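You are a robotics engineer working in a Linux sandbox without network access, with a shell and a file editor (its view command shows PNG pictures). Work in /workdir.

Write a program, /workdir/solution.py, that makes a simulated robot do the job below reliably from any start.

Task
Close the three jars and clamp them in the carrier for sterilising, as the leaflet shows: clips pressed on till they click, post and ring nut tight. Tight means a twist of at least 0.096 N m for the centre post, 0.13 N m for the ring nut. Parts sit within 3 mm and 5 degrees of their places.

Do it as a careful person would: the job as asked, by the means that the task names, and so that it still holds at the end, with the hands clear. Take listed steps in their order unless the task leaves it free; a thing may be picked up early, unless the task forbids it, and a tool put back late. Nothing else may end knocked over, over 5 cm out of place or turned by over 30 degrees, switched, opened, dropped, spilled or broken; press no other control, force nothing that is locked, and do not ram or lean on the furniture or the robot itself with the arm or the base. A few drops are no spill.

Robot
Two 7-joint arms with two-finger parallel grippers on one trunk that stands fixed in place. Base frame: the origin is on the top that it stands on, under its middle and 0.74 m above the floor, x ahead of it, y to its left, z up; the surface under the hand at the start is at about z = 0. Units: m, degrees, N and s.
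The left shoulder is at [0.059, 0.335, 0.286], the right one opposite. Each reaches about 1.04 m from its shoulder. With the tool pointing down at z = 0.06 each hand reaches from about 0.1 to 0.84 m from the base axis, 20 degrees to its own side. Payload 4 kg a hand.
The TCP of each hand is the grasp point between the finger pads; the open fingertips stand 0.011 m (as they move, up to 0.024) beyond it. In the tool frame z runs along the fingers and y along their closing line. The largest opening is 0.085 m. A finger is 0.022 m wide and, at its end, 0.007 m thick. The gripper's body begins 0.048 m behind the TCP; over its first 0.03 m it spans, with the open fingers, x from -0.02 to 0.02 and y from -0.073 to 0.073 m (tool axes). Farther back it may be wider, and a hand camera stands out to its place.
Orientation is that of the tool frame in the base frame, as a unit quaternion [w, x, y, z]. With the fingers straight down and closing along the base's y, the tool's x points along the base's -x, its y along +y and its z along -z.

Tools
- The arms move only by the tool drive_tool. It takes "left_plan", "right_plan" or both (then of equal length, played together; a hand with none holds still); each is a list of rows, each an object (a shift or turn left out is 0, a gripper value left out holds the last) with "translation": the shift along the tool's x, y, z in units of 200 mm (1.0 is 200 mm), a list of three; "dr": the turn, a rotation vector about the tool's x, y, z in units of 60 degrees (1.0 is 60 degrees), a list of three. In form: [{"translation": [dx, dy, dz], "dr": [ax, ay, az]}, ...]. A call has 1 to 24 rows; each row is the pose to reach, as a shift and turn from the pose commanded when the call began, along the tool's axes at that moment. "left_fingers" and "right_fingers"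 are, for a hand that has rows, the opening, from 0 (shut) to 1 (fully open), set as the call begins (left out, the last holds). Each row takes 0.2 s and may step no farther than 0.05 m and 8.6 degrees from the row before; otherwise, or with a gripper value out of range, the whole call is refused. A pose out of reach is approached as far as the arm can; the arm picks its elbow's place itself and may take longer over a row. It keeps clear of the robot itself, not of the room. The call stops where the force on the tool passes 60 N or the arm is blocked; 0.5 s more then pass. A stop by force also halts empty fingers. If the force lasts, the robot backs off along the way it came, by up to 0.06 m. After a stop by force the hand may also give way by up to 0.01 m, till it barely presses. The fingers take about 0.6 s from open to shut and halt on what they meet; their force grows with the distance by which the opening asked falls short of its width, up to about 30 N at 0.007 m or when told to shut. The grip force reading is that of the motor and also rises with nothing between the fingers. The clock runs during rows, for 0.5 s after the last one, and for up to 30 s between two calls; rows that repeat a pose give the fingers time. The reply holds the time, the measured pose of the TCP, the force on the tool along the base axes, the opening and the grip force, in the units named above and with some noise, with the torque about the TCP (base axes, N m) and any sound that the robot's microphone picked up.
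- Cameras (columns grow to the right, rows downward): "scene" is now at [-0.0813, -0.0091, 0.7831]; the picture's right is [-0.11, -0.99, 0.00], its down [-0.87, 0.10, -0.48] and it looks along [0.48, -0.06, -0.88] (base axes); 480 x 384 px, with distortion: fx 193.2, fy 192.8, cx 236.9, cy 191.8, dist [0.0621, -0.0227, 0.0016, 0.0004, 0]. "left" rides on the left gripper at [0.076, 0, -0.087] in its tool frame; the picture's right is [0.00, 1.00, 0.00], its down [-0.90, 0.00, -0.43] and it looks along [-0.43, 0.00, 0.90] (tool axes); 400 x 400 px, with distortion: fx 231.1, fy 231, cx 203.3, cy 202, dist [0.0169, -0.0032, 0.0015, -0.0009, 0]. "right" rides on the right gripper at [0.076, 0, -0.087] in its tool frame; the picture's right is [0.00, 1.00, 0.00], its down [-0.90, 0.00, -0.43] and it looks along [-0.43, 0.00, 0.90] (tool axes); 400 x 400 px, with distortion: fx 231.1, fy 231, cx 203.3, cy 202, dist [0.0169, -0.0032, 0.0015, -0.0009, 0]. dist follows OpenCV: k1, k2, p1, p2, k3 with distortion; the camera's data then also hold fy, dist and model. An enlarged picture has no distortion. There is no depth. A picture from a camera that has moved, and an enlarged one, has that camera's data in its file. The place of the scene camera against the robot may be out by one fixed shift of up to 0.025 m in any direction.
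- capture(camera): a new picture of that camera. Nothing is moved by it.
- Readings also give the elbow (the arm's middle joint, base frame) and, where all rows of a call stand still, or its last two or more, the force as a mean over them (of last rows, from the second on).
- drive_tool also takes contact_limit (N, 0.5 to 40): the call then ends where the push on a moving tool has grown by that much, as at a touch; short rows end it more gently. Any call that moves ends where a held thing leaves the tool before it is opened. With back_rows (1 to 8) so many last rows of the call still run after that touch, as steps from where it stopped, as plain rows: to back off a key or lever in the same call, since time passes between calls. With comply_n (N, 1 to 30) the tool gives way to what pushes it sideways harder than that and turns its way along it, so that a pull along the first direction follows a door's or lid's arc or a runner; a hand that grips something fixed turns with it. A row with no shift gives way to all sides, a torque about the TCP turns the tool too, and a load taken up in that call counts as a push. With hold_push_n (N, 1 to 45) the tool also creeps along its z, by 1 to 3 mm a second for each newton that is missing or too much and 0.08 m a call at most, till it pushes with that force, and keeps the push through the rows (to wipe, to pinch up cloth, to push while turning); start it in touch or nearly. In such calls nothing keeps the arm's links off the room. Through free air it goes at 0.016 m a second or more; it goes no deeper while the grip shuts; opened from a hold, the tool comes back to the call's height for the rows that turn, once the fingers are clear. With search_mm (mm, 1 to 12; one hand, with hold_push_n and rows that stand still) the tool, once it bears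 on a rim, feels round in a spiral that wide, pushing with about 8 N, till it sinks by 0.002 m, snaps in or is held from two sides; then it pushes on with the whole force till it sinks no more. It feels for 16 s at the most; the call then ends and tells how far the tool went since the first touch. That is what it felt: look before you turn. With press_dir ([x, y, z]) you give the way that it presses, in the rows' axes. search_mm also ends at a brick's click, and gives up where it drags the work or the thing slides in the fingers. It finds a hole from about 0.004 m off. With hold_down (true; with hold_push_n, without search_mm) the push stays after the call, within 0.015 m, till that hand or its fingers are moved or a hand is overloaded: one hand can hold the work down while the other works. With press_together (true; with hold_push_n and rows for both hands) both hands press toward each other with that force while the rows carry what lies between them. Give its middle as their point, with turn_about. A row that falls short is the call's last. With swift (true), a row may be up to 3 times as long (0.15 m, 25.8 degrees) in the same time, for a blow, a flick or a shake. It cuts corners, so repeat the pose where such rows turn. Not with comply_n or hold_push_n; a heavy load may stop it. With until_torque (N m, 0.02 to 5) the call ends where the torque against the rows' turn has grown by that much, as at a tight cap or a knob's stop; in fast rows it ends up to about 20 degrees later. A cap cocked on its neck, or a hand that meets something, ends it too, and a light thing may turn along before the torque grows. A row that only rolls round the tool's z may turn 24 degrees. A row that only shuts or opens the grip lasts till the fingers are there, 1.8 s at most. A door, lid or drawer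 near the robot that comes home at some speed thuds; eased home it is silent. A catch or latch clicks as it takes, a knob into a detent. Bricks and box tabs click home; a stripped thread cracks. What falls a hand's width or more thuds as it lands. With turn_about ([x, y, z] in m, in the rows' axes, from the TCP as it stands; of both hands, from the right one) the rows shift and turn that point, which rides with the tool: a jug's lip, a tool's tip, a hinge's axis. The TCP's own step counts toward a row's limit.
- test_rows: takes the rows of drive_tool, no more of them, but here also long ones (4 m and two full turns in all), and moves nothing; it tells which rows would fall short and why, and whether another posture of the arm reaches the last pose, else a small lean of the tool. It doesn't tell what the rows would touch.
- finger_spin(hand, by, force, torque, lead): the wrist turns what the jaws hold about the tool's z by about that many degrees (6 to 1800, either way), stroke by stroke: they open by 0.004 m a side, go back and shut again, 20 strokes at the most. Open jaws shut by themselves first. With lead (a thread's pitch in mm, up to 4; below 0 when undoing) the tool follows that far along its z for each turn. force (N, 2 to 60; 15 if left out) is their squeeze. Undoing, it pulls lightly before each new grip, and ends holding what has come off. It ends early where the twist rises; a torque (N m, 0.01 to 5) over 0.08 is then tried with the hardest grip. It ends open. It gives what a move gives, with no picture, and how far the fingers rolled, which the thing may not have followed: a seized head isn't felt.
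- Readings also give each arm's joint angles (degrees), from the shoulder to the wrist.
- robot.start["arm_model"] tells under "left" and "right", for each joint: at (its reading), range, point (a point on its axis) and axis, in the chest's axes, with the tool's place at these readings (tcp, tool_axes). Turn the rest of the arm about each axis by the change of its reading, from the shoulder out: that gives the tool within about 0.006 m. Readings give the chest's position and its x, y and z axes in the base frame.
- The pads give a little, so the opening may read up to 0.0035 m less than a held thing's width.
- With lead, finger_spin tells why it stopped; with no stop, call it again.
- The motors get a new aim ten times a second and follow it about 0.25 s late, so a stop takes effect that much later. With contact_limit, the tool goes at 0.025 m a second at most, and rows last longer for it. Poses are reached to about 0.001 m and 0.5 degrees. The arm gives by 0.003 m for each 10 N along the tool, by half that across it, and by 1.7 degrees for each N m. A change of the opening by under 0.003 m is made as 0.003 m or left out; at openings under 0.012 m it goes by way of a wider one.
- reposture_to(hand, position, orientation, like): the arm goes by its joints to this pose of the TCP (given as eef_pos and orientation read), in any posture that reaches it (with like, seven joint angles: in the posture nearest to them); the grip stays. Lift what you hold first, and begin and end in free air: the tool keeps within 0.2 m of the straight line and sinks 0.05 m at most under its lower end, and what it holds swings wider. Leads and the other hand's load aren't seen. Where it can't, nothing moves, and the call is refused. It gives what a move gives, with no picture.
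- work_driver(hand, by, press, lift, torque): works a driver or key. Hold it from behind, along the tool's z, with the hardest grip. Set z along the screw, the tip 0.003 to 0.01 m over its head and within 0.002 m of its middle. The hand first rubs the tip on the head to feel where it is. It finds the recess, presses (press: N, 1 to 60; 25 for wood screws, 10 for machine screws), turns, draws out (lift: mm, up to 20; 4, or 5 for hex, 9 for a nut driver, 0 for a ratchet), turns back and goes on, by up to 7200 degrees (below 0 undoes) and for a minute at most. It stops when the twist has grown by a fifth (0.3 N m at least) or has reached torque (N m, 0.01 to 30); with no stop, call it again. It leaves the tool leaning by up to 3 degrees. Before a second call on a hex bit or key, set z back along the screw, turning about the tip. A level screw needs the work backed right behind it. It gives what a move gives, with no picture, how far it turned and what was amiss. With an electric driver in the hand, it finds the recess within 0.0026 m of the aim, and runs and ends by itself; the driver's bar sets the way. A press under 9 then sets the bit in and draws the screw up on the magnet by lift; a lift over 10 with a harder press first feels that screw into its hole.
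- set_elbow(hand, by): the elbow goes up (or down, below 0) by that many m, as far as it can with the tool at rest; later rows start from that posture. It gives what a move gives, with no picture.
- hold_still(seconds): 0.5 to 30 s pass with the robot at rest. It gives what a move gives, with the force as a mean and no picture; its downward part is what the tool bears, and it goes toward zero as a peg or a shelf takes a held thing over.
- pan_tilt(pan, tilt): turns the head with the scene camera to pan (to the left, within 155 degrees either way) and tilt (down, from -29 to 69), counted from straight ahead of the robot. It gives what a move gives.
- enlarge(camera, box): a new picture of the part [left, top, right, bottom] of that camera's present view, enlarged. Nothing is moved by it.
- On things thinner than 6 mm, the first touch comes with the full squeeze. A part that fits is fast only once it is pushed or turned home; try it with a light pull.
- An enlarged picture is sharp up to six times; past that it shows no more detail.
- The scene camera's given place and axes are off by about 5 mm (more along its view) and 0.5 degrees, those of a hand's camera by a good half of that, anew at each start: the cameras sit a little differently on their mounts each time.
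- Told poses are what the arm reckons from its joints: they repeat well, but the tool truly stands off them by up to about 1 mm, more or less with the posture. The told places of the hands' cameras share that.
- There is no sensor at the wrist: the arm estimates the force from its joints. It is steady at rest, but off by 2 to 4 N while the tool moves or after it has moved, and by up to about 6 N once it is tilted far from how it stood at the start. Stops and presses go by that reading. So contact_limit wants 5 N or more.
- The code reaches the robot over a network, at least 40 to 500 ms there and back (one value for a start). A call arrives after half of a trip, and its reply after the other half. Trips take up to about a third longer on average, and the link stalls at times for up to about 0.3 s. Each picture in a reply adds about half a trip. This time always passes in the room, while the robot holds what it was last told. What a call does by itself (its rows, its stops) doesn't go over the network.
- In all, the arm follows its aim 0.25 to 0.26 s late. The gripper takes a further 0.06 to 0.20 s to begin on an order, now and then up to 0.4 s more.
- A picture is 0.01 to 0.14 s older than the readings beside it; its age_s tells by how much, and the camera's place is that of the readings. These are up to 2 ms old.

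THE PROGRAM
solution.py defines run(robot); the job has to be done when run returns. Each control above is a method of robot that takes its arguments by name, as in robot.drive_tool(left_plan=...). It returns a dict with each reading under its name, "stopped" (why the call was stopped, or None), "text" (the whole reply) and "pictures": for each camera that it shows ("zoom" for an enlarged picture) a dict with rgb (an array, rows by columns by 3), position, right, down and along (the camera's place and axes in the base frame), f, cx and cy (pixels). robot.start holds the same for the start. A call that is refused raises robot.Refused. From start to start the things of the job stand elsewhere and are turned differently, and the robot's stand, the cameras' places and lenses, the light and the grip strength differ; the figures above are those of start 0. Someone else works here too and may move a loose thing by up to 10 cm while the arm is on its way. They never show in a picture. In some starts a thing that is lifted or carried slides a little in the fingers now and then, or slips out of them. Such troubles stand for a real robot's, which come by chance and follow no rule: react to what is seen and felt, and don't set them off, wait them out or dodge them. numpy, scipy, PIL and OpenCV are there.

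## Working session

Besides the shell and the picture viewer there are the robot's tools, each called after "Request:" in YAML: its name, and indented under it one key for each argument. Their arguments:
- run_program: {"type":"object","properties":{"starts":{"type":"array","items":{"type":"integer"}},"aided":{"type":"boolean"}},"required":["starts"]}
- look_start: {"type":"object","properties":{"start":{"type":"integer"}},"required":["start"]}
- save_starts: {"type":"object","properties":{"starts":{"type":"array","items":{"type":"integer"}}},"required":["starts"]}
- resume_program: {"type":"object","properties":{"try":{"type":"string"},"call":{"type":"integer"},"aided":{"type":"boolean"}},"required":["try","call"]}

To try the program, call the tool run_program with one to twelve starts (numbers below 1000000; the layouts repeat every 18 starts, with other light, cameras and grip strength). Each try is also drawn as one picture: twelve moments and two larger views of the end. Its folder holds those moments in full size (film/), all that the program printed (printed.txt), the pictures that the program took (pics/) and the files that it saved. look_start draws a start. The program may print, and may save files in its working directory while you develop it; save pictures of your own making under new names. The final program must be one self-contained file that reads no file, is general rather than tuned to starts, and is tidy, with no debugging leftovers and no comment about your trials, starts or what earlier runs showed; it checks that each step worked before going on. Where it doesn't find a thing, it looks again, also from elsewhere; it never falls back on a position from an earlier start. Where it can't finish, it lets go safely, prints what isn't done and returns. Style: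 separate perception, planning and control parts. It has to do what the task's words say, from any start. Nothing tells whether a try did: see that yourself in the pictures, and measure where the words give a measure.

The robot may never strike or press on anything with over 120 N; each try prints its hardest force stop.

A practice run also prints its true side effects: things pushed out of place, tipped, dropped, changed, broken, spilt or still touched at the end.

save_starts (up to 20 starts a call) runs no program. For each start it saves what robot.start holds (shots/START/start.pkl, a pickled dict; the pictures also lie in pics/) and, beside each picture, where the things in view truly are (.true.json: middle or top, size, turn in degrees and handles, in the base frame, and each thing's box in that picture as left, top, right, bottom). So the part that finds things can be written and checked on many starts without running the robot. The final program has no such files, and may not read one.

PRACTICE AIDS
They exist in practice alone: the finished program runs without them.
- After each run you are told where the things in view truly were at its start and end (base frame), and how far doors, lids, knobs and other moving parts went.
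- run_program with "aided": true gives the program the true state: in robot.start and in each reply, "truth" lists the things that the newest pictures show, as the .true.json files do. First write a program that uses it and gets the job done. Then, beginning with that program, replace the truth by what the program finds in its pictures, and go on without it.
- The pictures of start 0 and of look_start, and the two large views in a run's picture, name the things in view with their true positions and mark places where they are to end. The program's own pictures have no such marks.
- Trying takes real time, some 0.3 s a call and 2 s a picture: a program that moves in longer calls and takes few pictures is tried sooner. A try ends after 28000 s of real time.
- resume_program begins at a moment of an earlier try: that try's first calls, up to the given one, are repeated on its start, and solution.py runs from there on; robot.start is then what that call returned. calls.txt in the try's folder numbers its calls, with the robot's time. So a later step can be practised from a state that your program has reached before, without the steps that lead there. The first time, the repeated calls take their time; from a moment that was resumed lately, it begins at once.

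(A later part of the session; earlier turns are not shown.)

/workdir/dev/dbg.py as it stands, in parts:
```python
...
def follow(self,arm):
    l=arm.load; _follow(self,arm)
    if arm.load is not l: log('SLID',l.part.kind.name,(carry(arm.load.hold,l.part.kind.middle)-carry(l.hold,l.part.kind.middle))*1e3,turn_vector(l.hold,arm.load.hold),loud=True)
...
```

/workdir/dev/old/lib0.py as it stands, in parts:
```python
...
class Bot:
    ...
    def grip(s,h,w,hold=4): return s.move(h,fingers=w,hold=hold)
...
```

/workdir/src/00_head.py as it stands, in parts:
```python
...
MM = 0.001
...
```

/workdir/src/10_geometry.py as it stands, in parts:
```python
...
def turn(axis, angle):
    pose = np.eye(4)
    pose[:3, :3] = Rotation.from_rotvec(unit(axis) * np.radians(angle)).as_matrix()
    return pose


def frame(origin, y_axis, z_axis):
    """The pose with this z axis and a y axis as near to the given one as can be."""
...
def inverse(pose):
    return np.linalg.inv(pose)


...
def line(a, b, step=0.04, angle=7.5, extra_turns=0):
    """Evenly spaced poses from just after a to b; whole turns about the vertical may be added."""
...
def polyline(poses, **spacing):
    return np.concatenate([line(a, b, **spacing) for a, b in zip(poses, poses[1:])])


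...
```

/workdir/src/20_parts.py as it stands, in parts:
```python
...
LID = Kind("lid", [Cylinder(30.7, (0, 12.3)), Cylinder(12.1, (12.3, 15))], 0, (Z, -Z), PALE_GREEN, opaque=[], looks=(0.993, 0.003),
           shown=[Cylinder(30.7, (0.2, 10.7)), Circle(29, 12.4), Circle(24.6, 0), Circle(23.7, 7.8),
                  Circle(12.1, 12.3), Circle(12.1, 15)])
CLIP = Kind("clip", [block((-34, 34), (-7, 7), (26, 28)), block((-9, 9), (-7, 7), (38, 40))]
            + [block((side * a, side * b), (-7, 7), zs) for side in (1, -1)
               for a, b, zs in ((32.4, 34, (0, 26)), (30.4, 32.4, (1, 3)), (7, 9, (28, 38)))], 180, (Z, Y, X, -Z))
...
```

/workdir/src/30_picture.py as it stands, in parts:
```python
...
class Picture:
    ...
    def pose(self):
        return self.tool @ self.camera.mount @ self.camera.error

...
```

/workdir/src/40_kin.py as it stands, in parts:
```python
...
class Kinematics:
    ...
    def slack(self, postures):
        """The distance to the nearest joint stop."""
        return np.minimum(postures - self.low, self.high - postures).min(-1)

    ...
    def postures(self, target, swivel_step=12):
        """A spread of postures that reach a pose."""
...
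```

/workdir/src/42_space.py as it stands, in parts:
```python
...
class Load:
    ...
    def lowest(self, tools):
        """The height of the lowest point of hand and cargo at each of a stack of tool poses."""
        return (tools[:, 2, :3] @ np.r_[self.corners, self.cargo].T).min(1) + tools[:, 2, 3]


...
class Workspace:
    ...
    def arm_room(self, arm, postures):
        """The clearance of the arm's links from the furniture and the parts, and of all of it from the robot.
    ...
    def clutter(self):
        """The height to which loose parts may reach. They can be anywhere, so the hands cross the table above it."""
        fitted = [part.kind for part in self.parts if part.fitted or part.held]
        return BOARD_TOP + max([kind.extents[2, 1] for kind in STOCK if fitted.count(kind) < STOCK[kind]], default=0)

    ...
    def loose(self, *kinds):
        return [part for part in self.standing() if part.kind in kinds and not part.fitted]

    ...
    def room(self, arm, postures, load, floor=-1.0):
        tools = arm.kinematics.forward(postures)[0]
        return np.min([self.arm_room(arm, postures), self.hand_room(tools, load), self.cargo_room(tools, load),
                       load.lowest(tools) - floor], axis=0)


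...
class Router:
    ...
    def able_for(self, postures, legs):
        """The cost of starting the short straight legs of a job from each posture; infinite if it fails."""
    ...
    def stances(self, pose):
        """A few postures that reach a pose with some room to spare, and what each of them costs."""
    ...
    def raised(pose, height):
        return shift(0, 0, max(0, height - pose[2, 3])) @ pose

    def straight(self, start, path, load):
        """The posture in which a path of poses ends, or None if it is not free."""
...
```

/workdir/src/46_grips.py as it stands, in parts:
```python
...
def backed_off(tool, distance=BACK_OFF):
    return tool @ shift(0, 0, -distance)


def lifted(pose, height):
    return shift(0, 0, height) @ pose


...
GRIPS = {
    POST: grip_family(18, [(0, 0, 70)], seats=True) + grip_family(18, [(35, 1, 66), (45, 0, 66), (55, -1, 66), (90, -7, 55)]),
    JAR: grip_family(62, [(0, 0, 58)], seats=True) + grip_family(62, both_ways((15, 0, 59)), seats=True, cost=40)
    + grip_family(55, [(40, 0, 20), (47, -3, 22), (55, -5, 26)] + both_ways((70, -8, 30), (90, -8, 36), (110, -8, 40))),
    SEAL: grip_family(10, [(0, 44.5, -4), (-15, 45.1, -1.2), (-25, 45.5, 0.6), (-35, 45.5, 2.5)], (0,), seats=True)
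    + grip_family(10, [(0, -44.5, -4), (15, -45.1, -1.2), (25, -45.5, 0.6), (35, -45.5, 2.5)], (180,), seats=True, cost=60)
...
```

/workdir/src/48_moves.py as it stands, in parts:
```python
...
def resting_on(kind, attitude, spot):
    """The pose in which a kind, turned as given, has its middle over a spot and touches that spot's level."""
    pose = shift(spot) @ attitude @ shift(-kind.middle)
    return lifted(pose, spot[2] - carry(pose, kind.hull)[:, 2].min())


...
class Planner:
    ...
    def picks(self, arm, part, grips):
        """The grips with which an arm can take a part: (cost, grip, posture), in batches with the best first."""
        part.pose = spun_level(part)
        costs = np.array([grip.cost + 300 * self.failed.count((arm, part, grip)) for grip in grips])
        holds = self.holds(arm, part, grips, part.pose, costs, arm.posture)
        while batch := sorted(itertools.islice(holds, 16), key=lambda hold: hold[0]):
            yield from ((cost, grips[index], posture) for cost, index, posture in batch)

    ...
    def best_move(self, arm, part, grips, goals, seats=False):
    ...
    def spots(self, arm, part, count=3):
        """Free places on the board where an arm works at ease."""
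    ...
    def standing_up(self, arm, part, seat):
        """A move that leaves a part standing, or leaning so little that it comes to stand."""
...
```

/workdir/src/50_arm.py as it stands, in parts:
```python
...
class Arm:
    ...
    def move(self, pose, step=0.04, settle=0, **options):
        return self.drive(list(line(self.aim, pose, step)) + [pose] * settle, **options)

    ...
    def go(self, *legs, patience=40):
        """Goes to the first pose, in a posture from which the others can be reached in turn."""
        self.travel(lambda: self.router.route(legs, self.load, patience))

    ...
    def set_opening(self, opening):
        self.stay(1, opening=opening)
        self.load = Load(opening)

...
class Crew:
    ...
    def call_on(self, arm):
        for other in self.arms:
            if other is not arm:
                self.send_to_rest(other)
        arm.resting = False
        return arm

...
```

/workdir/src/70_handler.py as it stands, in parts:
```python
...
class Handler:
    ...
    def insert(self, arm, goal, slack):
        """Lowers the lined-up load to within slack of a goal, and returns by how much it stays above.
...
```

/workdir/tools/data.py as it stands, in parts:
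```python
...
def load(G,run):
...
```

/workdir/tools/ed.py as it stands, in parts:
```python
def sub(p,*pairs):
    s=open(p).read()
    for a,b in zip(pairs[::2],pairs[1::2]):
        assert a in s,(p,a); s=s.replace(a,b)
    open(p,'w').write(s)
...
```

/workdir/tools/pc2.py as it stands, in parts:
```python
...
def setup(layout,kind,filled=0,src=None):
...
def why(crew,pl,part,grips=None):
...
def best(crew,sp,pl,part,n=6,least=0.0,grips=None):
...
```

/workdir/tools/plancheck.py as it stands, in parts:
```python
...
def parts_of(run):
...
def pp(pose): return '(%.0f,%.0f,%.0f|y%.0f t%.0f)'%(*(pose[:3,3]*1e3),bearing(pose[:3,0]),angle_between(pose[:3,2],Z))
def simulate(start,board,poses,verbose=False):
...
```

```bash
cd /workdir && cat tools/plancheck.py tools/pc2.py tools/mock.py tools/rl.py tools/lg.sh tools/sh.sh tools/ed.py
```

```text
"""Plans the moves for the parts as the pictures of run 013 show them, with a kinematic mock."""
import sys,time,pickle,os; sys.path.insert(0,'/workdir/tools')
from data import *
import mock
G=source('89'); globals().update({k:v for k,v in G.items() if not k.startswith('__')})
K={k.name:k for k in (POST,JAR,SEAL,LID,CLIP,HOLDER,NUT)}
HOOK=None
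def parts_of(run):
    f=run+'/poses.pkl'
    if not os.path.exists(f):
        J=calibrated(G,run); out=[]
        for (tag,c),es in groups(J).items():
            fit=identify(K[tag],np.r_[c[:2],0.012 if tag=='seal' else 0.007],[e['pic'] for e in es])
            if clarity(fit)>PROOF: out.append((tag,fit.pose))
        pickle.dump((J['board'],out),open(f,'wb'))
    return pickle.load(open(f,'rb'))
def pp(pose): return '(%.0f,%.0f,%.0f|y%.0f t%.0f)'%(*(pose[:3,3]*1e3),bearing(pose[:3,0]),angle_between(pose[:3,2],Z))
def simulate(start,board,poses,verbose=False):
    m=mock.Mock(start,G); crew=Crew(Link(m),board); sp=crew.space
    carrier=Part(CARRIER,board@CARRIER_ON_BOARD); carrier.fitted=True
    sp.parts=[carrier]+[Part(K[n],p) for n,p in poses]+[Part(STICKS,p) for n,p in poses if n=='seal']
    pl=Planner(sp)
    for seat in assembly(carrier):
        for _ in range(4):
            t=time.time(); t0=m.t; s=''
            try:
                mv=pl.next_move(seat,crew.arms_for); t1=time.time(); arm=crew.call_on(mv.arm); part=mv.part; tool=part.pose@mv.grip.pose
                s=f'{arm.side[0]} {part.kind.name} {pp(inverse(board)@part.pose)} w{mv.grip.width*1e3:.0f} room {pl.grip_room(part,mv.grip,tool)*1e3:.1f} pitch {pitch(tool):.0f}->{pitch(mv.goals[0]@mv.grip.pose):.0f} {"SEAT" if mv.seats else "DOWN"} {pp(inverse(board)@mv.goals[0])} cost {mv.cost:.0f}'
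                arm.set_opening(mv.grip.opening); arm.go(backed_off(tool),tool,lifted(tool,0.03)); arm.move(tool); part.held=True; arm.load=Load(mv.grip.width,part,inverse(mv.grip.pose)); arm.move(lifted(tool,0.025))
                for i,goal in enumerate(mv.goals[:5]):
                    tool=goal@mv.grip.pose; h=seat.rise+0.016 if mv.seats else 0.02; way=(way_in(part.kind,goal) if mv.seats else [goal])@mv.grip.pose
                    try: arm.go(lifted(tool,h),*way,backed_off(way[-1])); break
                    except Unreachable: s+=' (retry)'
                else: raise Setback('no way with load '+s)
                arm.move(tool); part.held=False; arm.set_opening(mv.grip.opening); arm.move(backed_off(tool))
                part.pose=goal if mv.seats or angle_between(goal[:3,2],Z)>30 else resting_on(part.kind,frame(0*Z,goal[:3,1],Z),np.r_[goal[:2,3],0.01])
                if verbose or not mv.seats or 'retry' in s or m.t-t0>25: print('  ',s,'cpu %.1f+%.1f sim %.0f'%(t1-t,time.time()-t1,m.t-t0))
            except Setback as e:
                print('   FAIL',seat.kind.name,e,s); 
                if HOOK: HOOK(locals())
                seat.part=Part(seat.kind,seat.poses()[0]); break
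            if mv.seats: part.fitted,seat.part=True,part; break
    print(start,'sim %.0f'%m.t)
if __name__=='__main__':
    for run in RUNS:
        s=int(run.split('start')[1])
        if len(sys.argv)>1 and str(s) not in sys.argv[1:]: continue
        board,poses=parts_of(run); simulate(s%18,board,poses,len(sys.argv)==2)
"""A planning scene in which all seats before a kind are filled."""
import sys; sys.path.insert(0,'/workdir/tools')
from plancheck import *
np.set_printoptions(precision=1,suppress=True,linewidth=200)
def setup(layout,kind,filled=0,src=None):
    board,poses=src or pickle.load(open(f'/workdir/runs/013_start{18+layout}/poses.pkl','rb'))
    m=mock.Mock(layout,G); crew=Crew(Link(m),board); sp=crew.space
    carrier=Part(CARRIER,board@CARRIER_ON_BOARD); carrier.fitted=True
    sp.parts=[carrier]+[Part(K[n],p) for n,p in poses]+[Part(STICKS,p) for n,p in poses if n=='seal']
    for arm in sorted(crew.arms,key=lambda a:a.side): crew.send_to_rest(arm)
    for seat in assembly(carrier):
        if seat.kind is kind:
            if not filled: return crew,sp,Planner(sp),seat
            filled-=1
        loose=sp.loose(seat.kind)
        if loose and seat.kind is not kind: sp.parts.remove(loose[0])
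        seat.part=Part(seat.kind,seat.poses()[0]); seat.part.fitted=True; sp.parts.append(seat.part)
def why(crew,pl,part,grips=None):
    sp=crew.space
    print('part',part.kind.name,pp(inverse(sp.board)@part.pose))
    part.pose=spun_level(part)
    for arm in crew.arms:
        for i,g in enumerate(grips or GRIPS[part.kind]):
            tool=part.pose@g.pose
            if pitch(tool)<65 and abs(tool[2,1])<0.6:
                room=pl.grip_room(part,g,tool); st=arm.router.stances(tool)
                if room>-0.002: print(' ',arm.side[0],i,'w%.0f pitch %.0f slope %.0f az %.0f room %.1f stances %d'%(g.width*1e3,pitch(tool),np.degrees(np.arcsin(tool[2,1])),bearing(-tool[:3,2]),room*1e3,len(st[0])),'cost %.0f'%st[1].min() if len(st[0]) else '',bool(pl.usable(arm,tool[None])[0]))
def limit(sp,part,g,tool):
    out=[]
    for w,tools in ((g.width,[tool,lifted(tool,0.02)]),(g.opening,[backed_off(tool,b) for b in (0,0.015,0.03,BACK_OFF)])):
        load=empty_hand(w); tools=np.array(tools); c=carry(tools,load.corners)
        for i,s in enumerate(sp.furniture+sp.ground):
            d=s.distance(c).min(0)+(0.002 if i>=len(sp.furniture) else -0.002); out.append((d.min(),'f%d/h%d'%(i,d.argmin()//8)))
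        for o in sp.standing([part]):
            out.append((nearest(load.solids,carry(inverse(tools)@o.pose,o.kind.surface)).min(),o.kind.name))
    d,n=min(out); return '%.1f %s'%(d*1e3,n)
def arm_limit(sp,arm,tool):
    P=arm.kinematics.postures(tool)
    if not len(P): return 'noIK'
    slack=arm.kinematics.slack(P); room=sp.arm_room(arm,P); ok=slack>8
    if not ok.any(): return 'slack %.0f j%d'%(slack.max(),np.minimum(P-arm.kinematics.low,arm.kinematics.high-P)[slack.argmax()].argmin()+1)
    q=P[ok][room[ok].argmax()]; _,c,r=sp.balls(arm,q[None]); c=c[0]; n=len(sp.LINK_BALLS); out=[]
    for i,s in enumerate(sp.furniture): d=s.distance(c[:n])-r[:n]; out.append((d.min(),'f%d/b%d'%(i,d.argmin())))
    d=nearest(sp.columns,c[7:])-r[7:]; out.append((d.min(),'col/b%d'%(7+d.argmin())))
    o=[a for a in sp.arms if a is not arm][0]; d=norm(c[:,None]-sp.balls(o,(o.rest_posture if arm.resting else o.posture)[None])[1][0])-r-r[:,None]-0.02; out.append((d.min(),'other b%d-%d'%np.unravel_index(d.argmin(),d.shape)))
    d=norm(c[n:,None]-c[None,:4])-r[:4]-r[n:,None]; out.append((d.min(),'own'))
    d,w=min(out); return '%.0f(%.0f) %s'%(room[ok].max()*1e3,d*1e3,w)
def show(crew,sp,pl,part,n=6,least=-1):
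    print(part.kind.name,pp(inverse(sp.board)@part.pose),carry(inverse(sp.board),part.middle())*1e3,'axes',part.pose[:3,:3].T.round(2).tolist())
    R=[]; part.pose=spun_level(part)
    for i,g in enumerate(GRIPS[part.kind]):
        tool=part.pose@getattr(g,'approach',g.pose)
        if pitch(tool)<60 and abs(tool[2,1])<0.6: R.append((pl.grip_room(part,g,tool),i,g,tool))
    R=[r for r in sorted(R,key=lambda r:-r[0]) if r[0]>least]
    for r,i,g,tool in R[::max(1,len(R)//n)] if least>-1 else R[:n]:
        print('  ',i,'w%.0f pitch %.0f slope %.0f az %.0f camaz %.0f'%(g.width*1e3,pitch(tool),np.degrees(np.arcsin(tool[2,1])),bearing(-tool[:3,2]),bearing(tool[:3,0])),limit(sp,part,g,tool),[arm_limit(sp,a,tool) for a in crew.arms])
def best(crew,sp,pl,part,n=6,least=0.0,grips=None):
    print(part.kind.name,pp(inverse(sp.board)@part.pose),carry(inverse(sp.board),part.middle())*1e3)
    part.pose=spun_level(part); R=[]
    for i,g in enumerate(grips or GRIPS[part.kind]):
        tool=part.pose@getattr(g,'approach',g.pose)
        if pitch(tool)<62 and abs(tool[2,1])<0.65:
            r=pl.grip_room(part,g,tool)
            if r>least:
                rooms=[]
                for a in crew.arms:
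                    P=a.kinematics.postures(tool); P=P[a.kinematics.slack(P)>8] if len(P) else P
                    rooms.append(sp.arm_room(a,P).max() if len(P) else -1)
                R.append((min(max(rooms),0.02)+min(r,0.005)*3,i,g,tool))
    print('  ',len(R),'with room')
    for r,i,g,tool in sorted(R,key=lambda r:-r[0])[:n]:
        print('  ',i,'w%.0f pitch %.0f slope %.0f az %.0f camaz %.0f'%(g.width*1e3,pitch(tool),np.degrees(np.arcsin(tool[2,1])),bearing(-tool[:3,2]),bearing(tool[:3,0])),limit(sp,part,g,tool),[arm_limit(sp,a,tool) for a in crew.arms])
"""Kinematic stand-in for the robot: python3 tools/mock.py START"""
import pickle,sys,time,numpy as np
from scipy.spatial.transform import Rotation
class Mock:
    class Refused(Exception): pass
    def __init__(s,start,G,verbose=False):
        s.G=G; s.start=pickle.load(open(f'/workdir/shots/{start}/start.pkl','rb')); s.t=0; s.verbose=verbose; s.calls=0
        import json
        import truths; s.start['truth']=truths.things(start)
        s.k={h:G['Kinematics'](s.start['arm_model'][h],G['shift'](s.start['chest position'])) for h in('left','right')}
        s.q={h:np.array(s.start[h+'_joint angles']) for h in s.k}; s.open={h:0.085 for h in s.k}
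        s.aim={h:s.k[h].forward(s.q[h][None])[0][0] for h in s.k}
    def reply(s,dt):
        s.t+=dt; s.calls+=1; r={'stopped':None,'text':'','time_s':round(s.t,1),'pictures':{},'truth':s.start['truth']}
        for h in s.k:
            T=s.k[h].forward(s.q[h][None])[0][0]
            r.update({h+'_eef_pos':T[:3,3].round(4).tolist(),h+'_orientation':np.roll(Rotation.from_matrix(T[:3,:3]).as_quat(),1).round(3).tolist(),h+'_joint angles':s.q[h].round(1).tolist(),h+'_opening':s.open[h],h+'_wrist_force':[0,0,0],h+'_moment':[0,0,0],h+'_gripper_force':0})
        return r
    def drive_tool(s,**k):
        for h in s.k:
            if h+'_plan' in k:
                rows=k[h+'_plan']; assert 1<=len(rows)<=24; prev=s.aim[h]; A=prev
                for row in rows:
                    T=A@s.G['twist'](np.r_[np.array(row['translation'])*0.2,np.radians(np.array(row['dr'])*60)])
                    d,a=s.G['gap'](prev,T)
                    if d>0.05 or a>8.6: raise s.Refused(f'step {d} {a}')
                    for _ in range(4): s.q[h]=s.k[h].nudge(s.q[h][None],T)[0][0]
                    if s.k[h].slack(s.q[h])<0: print('MOCK joint limit',h,s.q[h].round())
                    prev=T
                s.aim[h]=prev
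                if h+'_fingers' in k: s.open[h]=k[h+'_fingers']*0.085
                if s.verbose: print('   drive',h,len(rows),s.q[h].round())
        return s.reply(0.8+0.2*len(rows))
    def reposture_to(s,hand,position,orientation,like):
        d=np.abs(s.q[hand]-like).max(); s.q[hand]=np.array(like); s.aim[hand]=s.k[hand].forward(s.q[hand][None])[0][0]
        if s.verbose: print('   swing',hand,s.q[hand].round())
        return s.reply(1+d/19)
    def enlarge(s,camera,box):
        d=dict(s.start['pictures'][camera])
        if camera!='scene':
            G=s.G; T0=s.k[camera].forward(np.array([s.start[camera+'_joint angles']]))[0][0]
            C=s.k[camera].forward(s.q[camera][None])[0][0]@np.linalg.inv(T0)@G['frame'](d['position'],d['down'],d['along'])
            d.update(position=C[:3,3],right=C[:3,0],down=C[:3,1],along=C[:3,2])
        s.t+=0.4; return {'pictures':{'zoom':d},'truth':s.start['truth']}
    def __getattr__(s,n): return lambda **k: s.reply(0.5)
if __name__=='__main__':
    G={}; exec(compile(open('/workdir/solution.py').read(),'solution.py','exec'),G)
    m=Mock(int(sys.argv[1]),G,len(sys.argv)>2); t=time.time(); G['run'](m); print('MOCK done: cpu %.1f sim %.0f calls %d'%(time.time()-t,m.t,m.calls))
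"""Loads pictures, fits and states that a development run saved."""
import sys,pickle,glob,time,json; sys.path.insert(0,'/workdir/tools')
from data import source
G=source('89'); globals().update({k:v for k,v in G.items() if not k.startswith('__')})
from PIL import Image
import viz
np.set_printoptions(precision=1,suppress=True,linewidth=200)
K={k.name:k for k in (BOARD,STICKS,CARRIER,POST,JAR,SEAL,LID,CLIP,HOLDER,NUT)}
def rd(run): return run if run.startswith('/') else '/workdir/runs/'+run
def pp(pose): return '(%.1f,%.1f,%.1f|y%.1f t%.1f)'%(*(pose[:3,3]*1e3),bearing(pose[:3,0]),angle_between(pose[:3,2],Z))
def pic(run,n,error=None):
    d=pickle.load(open(f'{rd(run)}/p/{n}.pkl','rb')); cam=Camera(d['data']); cam.mount=d['mount']; cam.error=d['error'] if error is None else error[d['side']]
    cam.cast=d.get('cast',cam.cast); hand=[]
    for half,pose in d['hand']:
        b=Box((0,1),(0,1),(0,1)); b.half,b.pose=half,pose; hand.append(b)
    p=Picture(d['data'],cam,d['tool'] if 'tool' in d else frame(d['data']['position'],d['data']['down'],d['data']['along'])@inverse(cam.mount),hand); p.n=n; p.truth=d['truth']; return p
def numbers(run): return sorted(int(f.split('/')[-1][:-4]) for f in glob.glob(rd(run)+'/p/[0-9]*.pkl'))
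def errors(run):
    out={}
    for n in numbers(run)[:70]:
        d=pickle.load(open(f'{rd(run)}/p/{n}.pkl','rb')); out[d['side']]=d['error']
    return out
def parts_from(rows):
    out=[]
    for name,pose,*flags in rows:
        p=Part(K[name],pose); p.held,p.lost,p.fitted=flags; out.append(p)
    return out
def states(run): return sorted(glob.glob(rd(run)+'/state*.pkl'),key=lambda f:int(f.split('state')[-1][:-4]))
def sheet(ims,out='/workdir/v/a.png',cols=4,size=400):
    ims=[(i if isinstance(i,Image.Image) else Image.open(i) if isinstance(i,str) else Image.fromarray((255*(i.rgb/255)**(1/1.3)).astype(np.uint8))).convert('RGB') for i in ims]
    ims=[i.resize((int(size*i.width/i.height),size),Image.LANCZOS) for i in ims]; w=max(i.width for i in ims)
    M=Image.new('RGB',(w*min(cols,len(ims)),size*((len(ims)+cols-1)//cols)))
    for k,i in enumerate(ims): M.paste(i,(k%cols*w,k//cols*size))
    M.save(out)
#!/bin/bash
# lg.sh RUN FROM TO [width]: the log between two calls, compact
awk -v a=$2 -v b=$3 '{split($0,x,/[\[|]/); if (x[2]>=a && x[2]<=b) print}' /workdir/runs/$1/log.txt | sed -E "s/ +/ /g; s/\[ /[/g; s/'//g; s/stopped in row ([0-9]+) \((left|right) hand\): /STOP\1 /; s/the force on the tool changed by as much as was asked.*/touch]/; s/; the commanded pose.*//; s/\[?joints allow a turn[^]]*\]?\]?//; s/contact_limit/cl/" | cut -c1-${4:-170}
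#!/bin/bash
# sh.sh RUN FROM TO PATTERN: short log lines
/workdir/tools/lg.sh $1 $2 $3 ${5:-175} | grep -E "$4" | sed -E 's/Mz \S+ //; s/ cpu.*//; s/ d \[.*\] \S+ TRUE/ T/; s/\|[0-9]+s\]/]/'
def sub(p,*pairs):
    s=open(p).read()
    for a,b in zip(pairs[::2],pairs[1::2]):
        assert a in s,(p,a); s=s.replace(a,b)
    open(p,'w').write(s)
def between(p,a,b,new):
    s=open(p).read(); i=s.index(a); j=s.index(b,i+1) if b else len(s); open(p,'w').write(s[:i]+new+s[j:])
```

```bash
cd /workdir && export OMP_NUM_THREADS=1 && (timeout 500 python3 tools/plancheck.py 18 21 20 19 > /tmp/pc_a.txt 2>&1 &) ; timeout 500 python3 tools/plancheck.py 23 24 25 26 > /tmp/pc_b.txt 2>&1; sleep 20; cat /tmp/pc_a.txt /tmp/pc_b.txt | cut -c1-190
```

```text
   r clip (-153,-311,18|y121 t90) w68 room 4.8 pitch 45->45 DOWN (0,-270,10|y-30 t0) cost 251 cpu 2.0+0.7 sim 21
   r clip (68,-261,17|y82 t89) w14 room 3.6 pitch 1->0 DOWN (32,-198,17|y114 t90) cost 470 cpu 15.9+0.2 sim 13
   FAIL clip there is no free way for the right arm r clip (32,-198,17|y114 t90) w68 room 3.5 pitch 45->45 DOWN (0,-230,10|y-60 t0) cost 417
   FAIL clip there is no free way for the right arm r clip (32,-198,17|y114 t90) w68 room 3.5 pitch 45->45 DOWN (0,-230,10|y-60 t0) cost 417
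   r nut (-180,48,15|y88 t91) w28 room 7.0 pitch 19->53 DOWN (5,-261,15|y-30 t22) cost 398 cpu 3.9+1.2 sim 19
0 sim 239
   r clip (60,-353,18|y165 t91) w68 room 4.4 pitch 56->35 DOWN (0,-150,10|y-120 t0) cost 236 cpu 3.2+0.3 sim 15
   r clip (-34,-232,18|y14 t89) w14 room 4.5 pitch 15->15 DOWN (-20,-228,17|y84 t90) cost 485 cpu 12.6+0.3 sim 13
   r clip (-20,-228,17|y84 t90) w68 room 3.5 pitch 45->45 DOWN (0,-270,10|y-30 t0) cost 272 cpu 1.9+0.2 sim 15
   l clip (-102,-320,17|y4 t89) w68 room 3.5 pitch 21->20 DOWN (30,192,17|y84 t90) cost 629 cpu 7.8+2.0 sim 29
   l clip (30,192,17|y84 t90) w68 room 3.5 pitch 35->55 DOWN (-50,190,10|y-60 t0) cost 315 cpu 1.9+0.4 sim 21
   l nut (-107,9,28|y151 t106) w28 room 5.9 pitch 20->20 DOWN (60,167,27|y-156 t106) cost 728 cpu 7.2+0.4 sim 15
   l nut (60,167,27|y-156 t106) w28 room 8.5 pitch 31->53 DOWN (-41,195,15|y-60 t22) cost 287 cpu 4.1+0.2 sim 13
1 sim 336
   r clip (-53,-261,17|y-172 t90) w68 room 3.6 pitch 45->45 DOWN (0,-270,10|y-30 t0) cost 298 cpu 1.6+0.6 sim 20
   FAIL clip no clip can be reached 
   FAIL clip no clip can be reached 
   r nut (-125,130,27|y38 t106) w28 room 13.1 pitch 1->15 DOWN (66,-168,24|y-36 t90) cost 340 cpu 7.7+0.6 sim 16
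   r nut (66,-168,24|y-36 t90) w28 room 10.1 pitch 15->53 DOWN (9,-225,15|y-60 t22) cost 372 (retry) cpu 4.6+1.5 sim 17
2 sim 234
   l post (-110,69,11|y-13 t0) w18 room 30.0 pitch 0->0 SEAT (40,0,24|y-15 t0) cost 43 cpu 0.5+4.4 sim 33
   l jar (-132,163,12|y-7 t0) w62 room 30.0 pitch 0->0 SEAT (68,-49,19|y60 t0) cost 84 cpu 0.6+1.1 sim 28
   FAIL lid no lid can be reached 
   l clip (-91,-278,17|y-88 t88) w14 room 4.0 pitch 29->28 DOWN (70,188,17|y-96 t90) cost 556 cpu 44.9+1.4 sim 25
   FAIL clip there is no free way for the left arm l clip (70,188,17|y-96 t90) w68 room 3.5 pitch 35->55 DOWN (-50,190,10|y-60 t0) cost 340
   FAIL clip there is no free way for the left arm l clip (70,188,17|y-96 t90) w68 room 3.5 pitch 35->55 DOWN (-50,190,10|y-60 t0) cost 340
   FAIL clip there is no free way for the left arm l clip (70,188,17|y-96 t90) w68 room 3.5 pitch 35->55 DOWN (-50,190,10|y-60 t0) cost 340
   l nut (-141,33,30|y-90 t121) w28 room 3.3 pitch 47->53 DOWN (-41,155,15|y-60 t22) cost 531 cpu 2.0+2.2 sim 23
3 sim 254
   FAIL clip there is no free way for the left arm l clip (45,-307,18|y-39 t89) w14 room 4.4 pitch 28->28 DOWN (34,202,17|y54 t90) cost 582
   FAIL clip there is no free way for the left arm l clip (45,-307,18|y-39 t89) w14 room 4.4 pitch 28->28 DOWN (34,202,17|y54 t90) cost 582
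   FAIL clip there is no free way for the left arm l clip (45,-307,18|y-39 t89) w14 room 4.4 pitch 28->28 DOWN (34,202,17|y54 t90) cost 582
   l nut (-117,10,10|y90 t0) w6 room 3.4 pitch 25->25 DOWN (-50,150,10|y60 t0) cost 149 cpu 1.2+0.2 sim 11
5 sim 189
   l jar (183,174,27|y-0 t88) w55 room 22.1 pitch 2->3 DOWN (15,170,38|y30 t87) cost 327 cpu 8.4+0.2 sim 13
   l jar (15,170,38|y30 t87) w55 room 20.1 pitch 32->55 DOWN (-50,190,10|y-120 t0) cost 137 cpu 2.3+0.2 sim 16
   l jar (-184,152,27|y-172 t87) w55 room 18.8 pitch 23->23 DOWN (-65,170,38|y-150 t87) cost 353 cpu 4.8+0.1 sim 11
   l jar (-65,170,38|y-150 t87) w55 room 19.9 pitch 17->60 DOWN (-93,150,15|y180 t10) cost 197 cpu 2.1+0.2 sim 12
   r lid (-108,-199,10|y8 t0) w61 room 4.0 pitch 35->35 SEAT (68,-49,92|y-15 t0) cost 355 cpu 0.6+2.9 sim 32
   r clip (-47,-296,17|y93 t89) w68 room 3.5 pitch 44->45 DOWN (0,-230,10|y30 t0) cost 380 cpu 2.1+2.0 sim 35
   r clip (36,-355,16|y-90 t90) w14 room 3.8 pitch 20->28 DOWN (8,-288,17|y-156 t90) cost 555 cpu 5.3+0.3 sim 14
   r clip (8,-288,17|y-156 t90) w68 room 3.5 pitch 55->35 DOWN (0,-270,10|y-30 t0) cost 330 cpu 1.4+1.6 sim 40
   l clip (-128,-322,17|y-126 t88) w14 room 3.6 pitch 29->28 DOWN (-52,170,17|y174 t90) cost 555 cpu 6.3+1.9 sim 27
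   l clip (-52,170,17|y174 t90) w68 room 3.5 pitch 55->35 DOWN (50,190,10|y-90 t0) cost 285 cpu 1.8+0.3 sim 17
   l nut (-114,9,10|y90 t0) w6 room 6.3 pitch 25->25 DOWN (0,190,10|y60 t0) cost 167 cpu 1.2+0.3 sim 11
6 sim 427
   l seal (-92,290,18|y180 t0) w10 room 3.0 pitch 25->25 SEAT (68,-49,89|y-60 t0) cost 754 cpu 0.1+2.0 sim 26
   r clip (-0,-290,10|y90 t1) w14 room 8.7 pitch 30->30 DOWN (50,-190,10|y30 t0) cost 142 cpu 2.4+0.2 sim 14
   r clip (67,-305,17|y-169 t90) w68 room 3.2 pitch 45->45 DOWN (50,-270,10|y-30 t0) cost 318 cpu 1.6+0.4 sim 17
   FAIL clip no clip can be reached 
   r nut (-174,121,13|y69 t91) w28 room 2.9 pitch 19->53 DOWN (45,-221,15|y30 t22) cost 654 cpu 2.7+2.3 sim 29
   r nut (45,-221,10|y30 t0) w6 room 21.0 pitch 0->0 SEAT (40,0,138|y30 t0) cost 124 cpu 0.6+3.8 sim 30
7 sim 289
   l jar (-118,157,12|y-15 t0) w62 room 30.0 pitch 0->0 SEAT (-17,0,19|y30 t0) cost 75 cpu 0.6+0.6 sim 26
   l jar (177,158,28|y2 t87) w55 room 13.8 pitch 3->3 DOWN (15,170,38|y30 t87) cost 307 cpu 4.1+0.2 sim 12
   l jar (15,170,38|y30 t87) w55 room 20.6 pitch 40->47 DOWN (50,190,10|y-90 t0) cost 202 cpu 2.6+0.5 sim 19
   r clip (100,-355,18|y165 t90) w18 room 4.6 pitch 0->0 DOWN (38,-246,17|y144 t90) cost 600 cpu 14.8+0.2 sim 13
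   r clip (38,-246,17|y144 t90) w68 room 3.5 pitch 45->45 DOWN (50,-230,10|y-30 t0) cost 322 cpu 2.5+0.2 sim 15
   r clip (-25,-298,18|y19 t89) w4 room 4.1 pitch 16->15 DOWN (-16,-178,17|y54 t90) cost 692 cpu 8.6+1.4 sim 17
   r clip (-62,-372,18|y-176 t91) w68 room 4.7 pitch 56->35 DOWN (-50,150,10|y-90 t0) cost 270 cpu 2.7+1.4 sim 20
   r clip (-16,-178,17|y54 t90) w68 room 3.5 pitch 35->55 DOWN (0,-270,10|y0 t0) cost 350 cpu 1.4+0.3 sim 17
   r nut (-170,50,14|y152 t89) w28 room 2.7 pitch 24->53 DOWN (-9,-185,15|y60 t22) cost 626 cpu 2.4+1.9 sim 29
8 sim 372
```

```bash
cd /workdir && export OMP_NUM_THREADS=1 && python3 - <<'E'
import sys; sys.path.insert(0,'tools')
from ed import *
sub('tools/plancheck.py',"arm.set_opening(mv.grip.opening); arm.go(backed_off(tool),tool,lifted(tool,0.03)); arm.move(tool)","arm.set_opening(mv.grip.opening); hh=max(0,sp.clutter()+5*MM-arm.load.lowest(backed_off(tool)[None])[0]); legs=[lifted(backed_off(tool),hh),backed_off(tool),tool,lifted(tool,0.03)]; arm.go(*legs); arm.move(backed_off(tool)); arm.move(tool)")
E
cat > /tmp/d1.py <<'E'
import sys; sys.path.insert(0,'/workdir/tools')
import plancheck
from pc2 import *
def hook(L):
    if 'legs' not in L or 'free way' not in str(L['e']): return
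    arm,legs,sp=L['arm'],L['legs'],L['sp']; r=arm.router
    print('   here',pp(arm.aim),arm.posture,'held',arm.load.part and arm.load.part.kind.name)
    print('   legs',[pp(l) for l in legs])
    for lift in (0.25,0):
        above=r.raised(legs[0],lift); P=arm.kinematics.postures(above); c=r.able_for(P,[above,*legs])
        print('   lift',lift,len(P),'finite',np.isfinite(c).sum())
        if len(P):
            trace,able=arm.kinematics.follow(P,polyline([above,above,*legs],step=0.03)); room=sp.arm_room(arm,trace.reshape(-1,7)).reshape(trace.shape[:2]).min(1); slack=arm.kinematics.slack(trace).min(1)
            print('     able',able.sum(),'best',[(round(a*1e3),round(b)) for a,b in sorted(zip(room[able],slack[able]),key=lambda x:-min(x[0]*1e3,x[1]))[:5]])
        for i in np.argsort(c)[:3]:
            if np.isfinite(c[i]): print('     ',P[i],c[i],r.straight(P[i],line(above,legs[0]),arm.load) is not None, sp.room(arm,P[i][None],arm.load,sp.clutter())*1e3)
    print('   stances at grip',[ (q.round(),round(c)) for q,c in zip(*r.stances(legs[2]))][:4])
    raise SystemExit
plancheck.HOOK=hook
s=int(sys.argv[1]); board,poses=parts_of(f'/workdir/runs/013_start{s}'); simulate(s%18,board,poses)
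E
(python3 /tmp/d1.py 18 > /tmp/a.txt 2>&1; python3 /tmp/d1.py 23 >> /tmp/a.txt 2>&1 ) & python3 /tmp/d1.py 21 > /tmp/b.txt 2>&1; wait; cat /tmp/a.txt /tmp/b.txt | cut -c1-250
```

```text
   r clip (-153,-311,18|y121 t90) w68 room 4.8 pitch 45->45 DOWN (0,-270,10|y-30 t0) cost 251 cpu 2.1+0.9 sim 22
   r clip (68,-261,17|y82 t89) w14 room 3.6 pitch 1->0 DOWN (32,-198,17|y114 t90) cost 470 cpu 16.3+0.2 sim 14
   FAIL clip there is no free way for the right arm r clip (32,-198,17|y114 t90) w68 room 3.5 pitch 45->45 DOWN (0,-230,10|y-60 t0) cost 417
   here (427,-240,81|y-66 t180) [ 57.5  45.5  67.7 119.1 -53.9  54.8 -25.2] held None
   legs ['(448,-230,85|y-156 t135)', '(448,-230,63|y-156 t135)', '(419,-243,31|y-156 t135)', '(419,-243,61|y-156 t135)']
   lift 0.25 0 finite 0
   lift 0 43 finite 0
     able 43 best [(3, 11), (3, 15), (3, 12), (3, 6), (3, 7)]
   stances at grip [(array([ -1.,  69., -39.,  74.,  31.,  95., 161.]), 116), (array([  28.,   63.,   20.,   76.,   -9.,   88., -163.]), 120), (array([  37.,   68.,   39.,   76.,  -22.,   91., -151.]), 84), (array([  44.,   74.,   57.,   76.,  -34., 
   FAIL clip there is no free way for the left arm l clip (45,-307,18|y-39 t89) w14 room 4.4 pitch 28->28 DOWN (34,202,17|y54 t90) cost 582
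   here (395,365,330|y-30 t180) [-18.5   4.5 -13.4  97.8   1.   77.8  34.9] held None
   legs ['(315,-366,95|y141 t152)', '(315,-366,80|y141 t152)', '(331,-380,40|y141 t152)', '(331,-380,70|y141 t152)']
   lift 0.25 60 finite 0
     able 60 best [(-32, 16), (-32, 28), (-32, 2), (-32, 35), (-32, -2)]
   lift 0 56 finite 0
     able 56 best [(1, 1), (1, 41), (1, 2), (1, 51), (1, 15)]
   stances at grip [(array([ 75.,  62.,   0.,  61.,  25.,  36., 127.]), 31), (array([ 67.,  64., -20.,  60.,  50.,  43., 114.]), 31), (array([ 60.,  68., -39.,  60.,  69.,  51., 107.]), 31), (array([ 55.,  74., -57.,  59.,  86.,  61., 104.]), 31)]
   l post (-110,69,11|y-13 t0) w18 room 30.0 pitch 0->0 SEAT (40,0,24|y-15 t0) cost 43 cpu 0.4+3.5 sim 34
   l jar (-132,163,12|y-7 t0) w62 room 30.0 pitch 0->0 SEAT (68,-49,19|y60 t0) cost 84 cpu 0.5+0.9 sim 29
   FAIL lid no lid can be reached 
   l clip (-91,-278,17|y-88 t88) w14 room 4.0 pitch 29->28 DOWN (70,188,17|y-96 t90) cost 556 cpu 41.2+1.7 sim 26
   FAIL clip there is no free way for the left arm l clip (70,188,17|y-96 t90) w68 room 3.5 pitch 35->55 DOWN (-50,190,10|y-60 t0) cost 340
   here (405,119,78|y-96 t152) [-18.2  41.5 -40.8 120.3  -5.5  21.7  87. ] held None
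   legs ['(387,88,85|y174 t145)', '(387,88,69|y174 t145)', '(412,85,32|y174 t145)', '(412,85,62|y174 t145)']
   lift 0.25 57 finite 0
     able 53 best [(88, 7), (88, 7), (88, 7), (88, 7), (88, 7)]
   lift 0 64 finite 0
     able 64 best [(88, 7), (88, 7), (88, 7), (88, 7), (88, 7)]
   stances at grip [(array([ 52.,  42.,  -0., 137., 132.,  34.,   2.]), 51), (array([ 33.,  46., -26., 136., 121.,  49.,  18.]), 49), (array([ 19.,  54., -47., 136., 116.,  65.,  28.]), 47), (array([ 11.,  66., -63., 136., 115.,  81.,  35.]), 47)]
```

```bash
cd /workdir && export OMP_NUM_THREADS=1 && cat > /tmp/d2.py <<'E'
import sys; sys.path.insert(0,'/workdir/tools')
from pc2 import *
for layout,kind,filled in ((3,LID,2),(7,CLIP,2),(2,CLIP,1)):
    crew,sp,pl,seat=setup(layout,kind,filled)
    print('LAYOUT',layout,'board',sp.board[:3,3])
    for part in sp.loose(kind): best(crew,sp,pl,part,4,-0.002)
E
python3 /tmp/d2.py 2>&1 | cut -c1-200
```

```text
LAYOUT 3 board [ 0.4 -0.1  0. ]
lid (-0,-185,10|y-17 t1) [  -0.2 -184.8   17. ]
   176 with room
   4 w61 pitch 1 slope 0 az 38 camaz -137 3.9 f14/h11 ['85(85) other b8-12', '89(130) f4/b0']
   16 w61 pitch 1 slope -0 az 38 camaz 43 3.9 f14/h5 ['85(85) other b8-12', '89(130) f4/b0']
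   3 w61 pitch 1 slope -0 az 38 camaz -152 3.9 f14/h5 ['85(85) other b8-12', '89(130) f4/b0']
   15 w61 pitch 1 slope 0 az 38 camaz 28 3.9 f14/h11 ['85(85) other b8-12', '89(130) f4/b0']
lid (102,-169,10|y-9 t0) [ 102.3 -169.3   17.3]
   125 with room
   10 w61 pitch 0 slope -0 az 147 camaz -39 4.2 f14/h5 ['30(30) other b8-12', '65(101) f11/b10']
   22 w61 pitch 0 slope 0 az 147 camaz 141 4.2 f14/h11 ['30(30) other b8-12', '65(101) f11/b10']
   11 w61 pitch 0 slope 0 az 147 camaz -24 4.2 f14/h11 ['30(30) other b8-12', '65(101) f11/b10']
   23 w61 pitch 0 slope -0 az 147 camaz 156 4.2 f14/h5 ['30(30) other b8-12', '65(101) f11/b10']
LAYOUT 7 board [ 0.3 -0.1  0. ]
clip (-50,-342,25|y-32 t116) [ -61.3 -355.9   16.8]
   4 with room
   120 w4 pitch 22 slope -11 az 27 camaz 61 7.2 f3/h2 ['36(36) f3/b10', '36(36) f3/b10']
   121 w4 pitch 35 slope -11 az 41 camaz 65 11.0 f14/h5 ['65(65) other b8-12', '69(69) f3/b10']
   113 w4 pitch 50 slope 11 az 48 camaz -110 1.5 clip ['41(88) col/b13', '41(88) col/b13']
   122 w4 pitch 50 slope -11 az 48 camaz 70 1.0 clip ['41(88) col/b14', '41(88) col/b14']
clip (-0,-290,10|y90 t1) [   0.1 -290.2   30.5]
   27 with room
   0 w18 pitch 1 slope -0 az -48 camaz -0 22.9 clip ['35(35) f3/b8', 'slack 7 j4']
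   1 w18 pitch 1 slope 0 az -48 camaz 180 22.9 clip ['35(35) f3/b8', 'slack 7 j4']
   3 w68 pitch 35 slope -0 az -1 camaz 0 7.8 f14/h5 ['noIK', '36(36) f3/b8']
   14 w68 pitch 35 slope 0 az -1 camaz -180 7.8 f14/h11 ['noIK', '36(36) f3/b8']
clip (67,-305,17|y-169 t90) [  63.  -285.8   17. ]
   18 with room
   63 w14 pitch 15 slope 0 az -170 camaz 11 3.4 f14/h11 ['40(40) f3/b8', 'slack 1 j4']
   69 w14 pitch 15 slope -0 az -170 camaz -169 3.4 f14/h5 ['41(41) f3/b8', 'slack 1 j4']
   62 w14 pitch 0 slope 0 az 29 camaz 11 3.3 f14/h11 ['noIK', '56(56) f3/b8']
   67 w14 pitch 0 slope -0 az 29 camaz -169 3.3 f14/h5 ['noIK', '56(56) f3/b8']
LAYOUT 2 board [ 0.4 -0.1  0. ]
clip (-135,-351,25|y-108 t117) [-150.9 -343.8   16. ]
   3 with room
   66 w14 pitch 30 slope 27 az 125 camaz 59 0.5 f13/h11 ['-34(-34) col/b8', 'noIK']
   70 w14 pitch 30 slope -27 az 125 camaz -121 0.5 f13/h5 ['-34(-34) col/b8', 'noIK']
   64 w14 pitch 27 slope 27 az 152 camaz 65 -1.0 f4/h2 ['-95(-95) col/b8', 'noIK']
clip (99,-349,17|y84 t91) [ 118.7 -351.2   16.1]
   0 with room
clip (-53,-261,17|y-172 t90) [ -55.8 -240.9   17.4]
   37 with room
   80 w4 pitch 30 slope -0 az 98 camaz 99 4.0 f14/h5 ['95(95) col/b14', 'slack 6 j4']
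   89 w4 pitch 30 slope 0 az 98 camaz -81 4.0 f14/h11 ['95(95) col/b13', 'slack 6 j4']
   72 w4 pitch 0 slope -0 az 8 camaz 98 4.0 f14/h5 ['46(46) other b8-0', 'noIK']
   81 w4 pitch 0 slope 0 az 8 camaz -82 4.0 f14/h11 ['46(46) other b8-0', 'noIK']
```

```bash
cd /workdir && export OMP_NUM_THREADS=1 && cat > /tmp/d3.py <<'E'
import sys; sys.path.insert(0,'/workdir/tools')
from pc2 import *
crew,sp,pl,seat=setup(7,CLIP,2)
cl=sp.loose(CLIP); part=cl[0]
for c in cl[1:]: sp.parts.remove(c)
why(crew,pl,part)
for arm in crew.arms:
    crew.call_on(arm)
    for way in (pl.seating,pl.standing_up,pl.laying_aside):
        pl.patience=2500; t=time.time(); m=way(arm,part,seat); print(arm.side,way.__name__,m and (m.cost,pp(m.goals[0])),pl.patience,time.time()-t)
    print([ (round(c),GRIPS[CLIP].index(g)) for c,g,q in pl.picks(arm,part,GRIPS[CLIP])], pl.spots(arm,part)*1e3)
E
python3 /tmp/d3.py 2>&1 | cut -c1-200
```

```text
part clip (-50,-342,25|y-32 t116)
  l 78 w4 pitch 64 slope 11 az 52 room -1.2 stances 40 cost 8 False
  l 113 w4 pitch 50 slope 11 az 48 room 8.7 stances 32 cost 0 True
  l 114 w4 pitch 64 slope 11 az 52 room 6.2 stances 34 cost 80 False
  l 120 w4 pitch 22 slope -11 az 27 room 7.2 stances 40 cost 12 False
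  l 121 w4 pitch 35 slope -11 az 41 room 11.0 stances 34 cost 0 True
  l 122 w4 pitch 50 slope -11 az 48 room 4.5 stances 32 cost 0 True
  r 78 w4 pitch 64 slope 11 az 52 room -1.2 stances 16 cost 8 False
  r 113 w4 pitch 50 slope 11 az 48 room 8.7 stances 19 cost 5 True
  r 114 w4 pitch 64 slope 11 az 52 room 6.2 stances 18 cost 79 False
  r 120 w4 pitch 22 slope -11 az 27 room 7.2 stances 9 cost 48 True
  r 121 w4 pitch 35 slope -11 az 41 room 11.0 stances 20 cost 28 True
  r 122 w4 pitch 50 slope -11 az 48 room 4.5 stances 19 cost 5 True
left seating None 2499.5 0.0009937286376953125
left standing_up None 2492.0 0.07412552833557129
left laying_aside None 1818.5 9.180686950683594
[(285, 113), (318, 121), (380, 122)] [[315. 135.  10.]
 [365. 135.  10.]
 [415. 135.  10.]]
right seating None 2499.5 0.0006742477416992188
right standing_up None 2463.5 0.17733407020568848
right laying_aside None 1949.0 3.9824390411376953
[(297, 121), (305, 113), (349, 122), (376, 120)] [[ 365. -245.   10.]
 [ 365. -285.   10.]
 [ 365. -325.   10.]]
```

```bash
cd /workdir && export OMP_NUM_THREADS=1 && cat > /tmp/d3.py <<'E'
import sys; sys.path.insert(0,'/workdir/tools')
from pc2 import *
crew,sp,pl,seat=setup(7,CLIP,2)
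cl=sp.loose(CLIP); part=cl[0]; P=part.pose
for c in cl[1:]: sp.parts.remove(c)
arm=crew.call_on(crew.arms[0])
for i in (113,121,122): print(i,GRIPS[CLIP][i].pose[:3].round(3).tolist())
rests = [rest * (side, side, 1) for rest in part.kind.rests[1:2] for side in (1, -1) if abs(rest[2]) < 0.5]
for ups in (rests, [part.pose[2, :3]]):
    part.pose=P; pl.patience=2500
    attitudes = [turn(Z, yaw) @ inverse(frame(np.zeros(3), np.cross(up, Z + 0.1 * X), up)) for up in ups for yaw in range(0, 360, 30)]
    goals = [resting_on(part.kind, attitude, spot) for spot in pl.spots(arm, part) for attitude in attitudes]
    move = pl.best_move(arm, part, GRIPS[part.kind], np.array(goals))
    print(move and (GRIPS[CLIP].index(move.grip),[pp(g) for g in move.goals]))
    if move:
        for g in move.goals[:12]:
            part.pose=g; m=pl.standing_up(arm,part,seat); print('  ',pp(g),bool(m),pl.patience)
E
python3 /tmp/d3.py 2>&1 | cut -c1-400
```

```text
113 [[0.0, -1.0, 0.0, -0.032], [0.966, 0.0, -0.259, 0.012], [0.259, 0.0, 0.966, -0.004]]
121 [[0.0, 1.0, -0.0, -0.032], [-0.866, 0.0, -0.5, 0.016], [-0.5, 0.0, 0.866, -0.004]]
122 [[0.0, 1.0, -0.0, -0.032], [-0.966, 0.0, -0.259, 0.012], [-0.259, 0.0, 0.966, -0.004]]
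None
(113, ['(426,150,35|y-31 t116)', '(333,133,35|y-91 t116)', '(332,142,35|y-61 t116)', '(376,150,35|y-31 t116)', '(326,150,35|y-31 t116)', '(417,153,35|y-1 t116)', '(367,153,35|y-1 t116)', '(382,142,35|y-61 t116)', '(348,128,35|y119 t116)', '(304,120,35|y149 t116)', '(422,118,35|y-151 t116)'])
   (426,150,35|y-31 t116) False 2376.0
   (333,133,35|y-91 t116) False 2337.5
   (332,142,35|y-61 t116) False 2277.0
   (376,150,35|y-31 t116) False 2217.5
   (326,150,35|y-31 t116) False 2156.5
   (417,153,35|y-1 t116) False 2096.5
   (367,153,35|y-1 t116) False 2038.5
   (382,142,35|y-61 t116) False 1979.5
   (348,128,35|y119 t116) False 1924.5
   (304,120,35|y149 t116) False 1882.5
   (422,118,35|y-151 t116) False 1847.5
```

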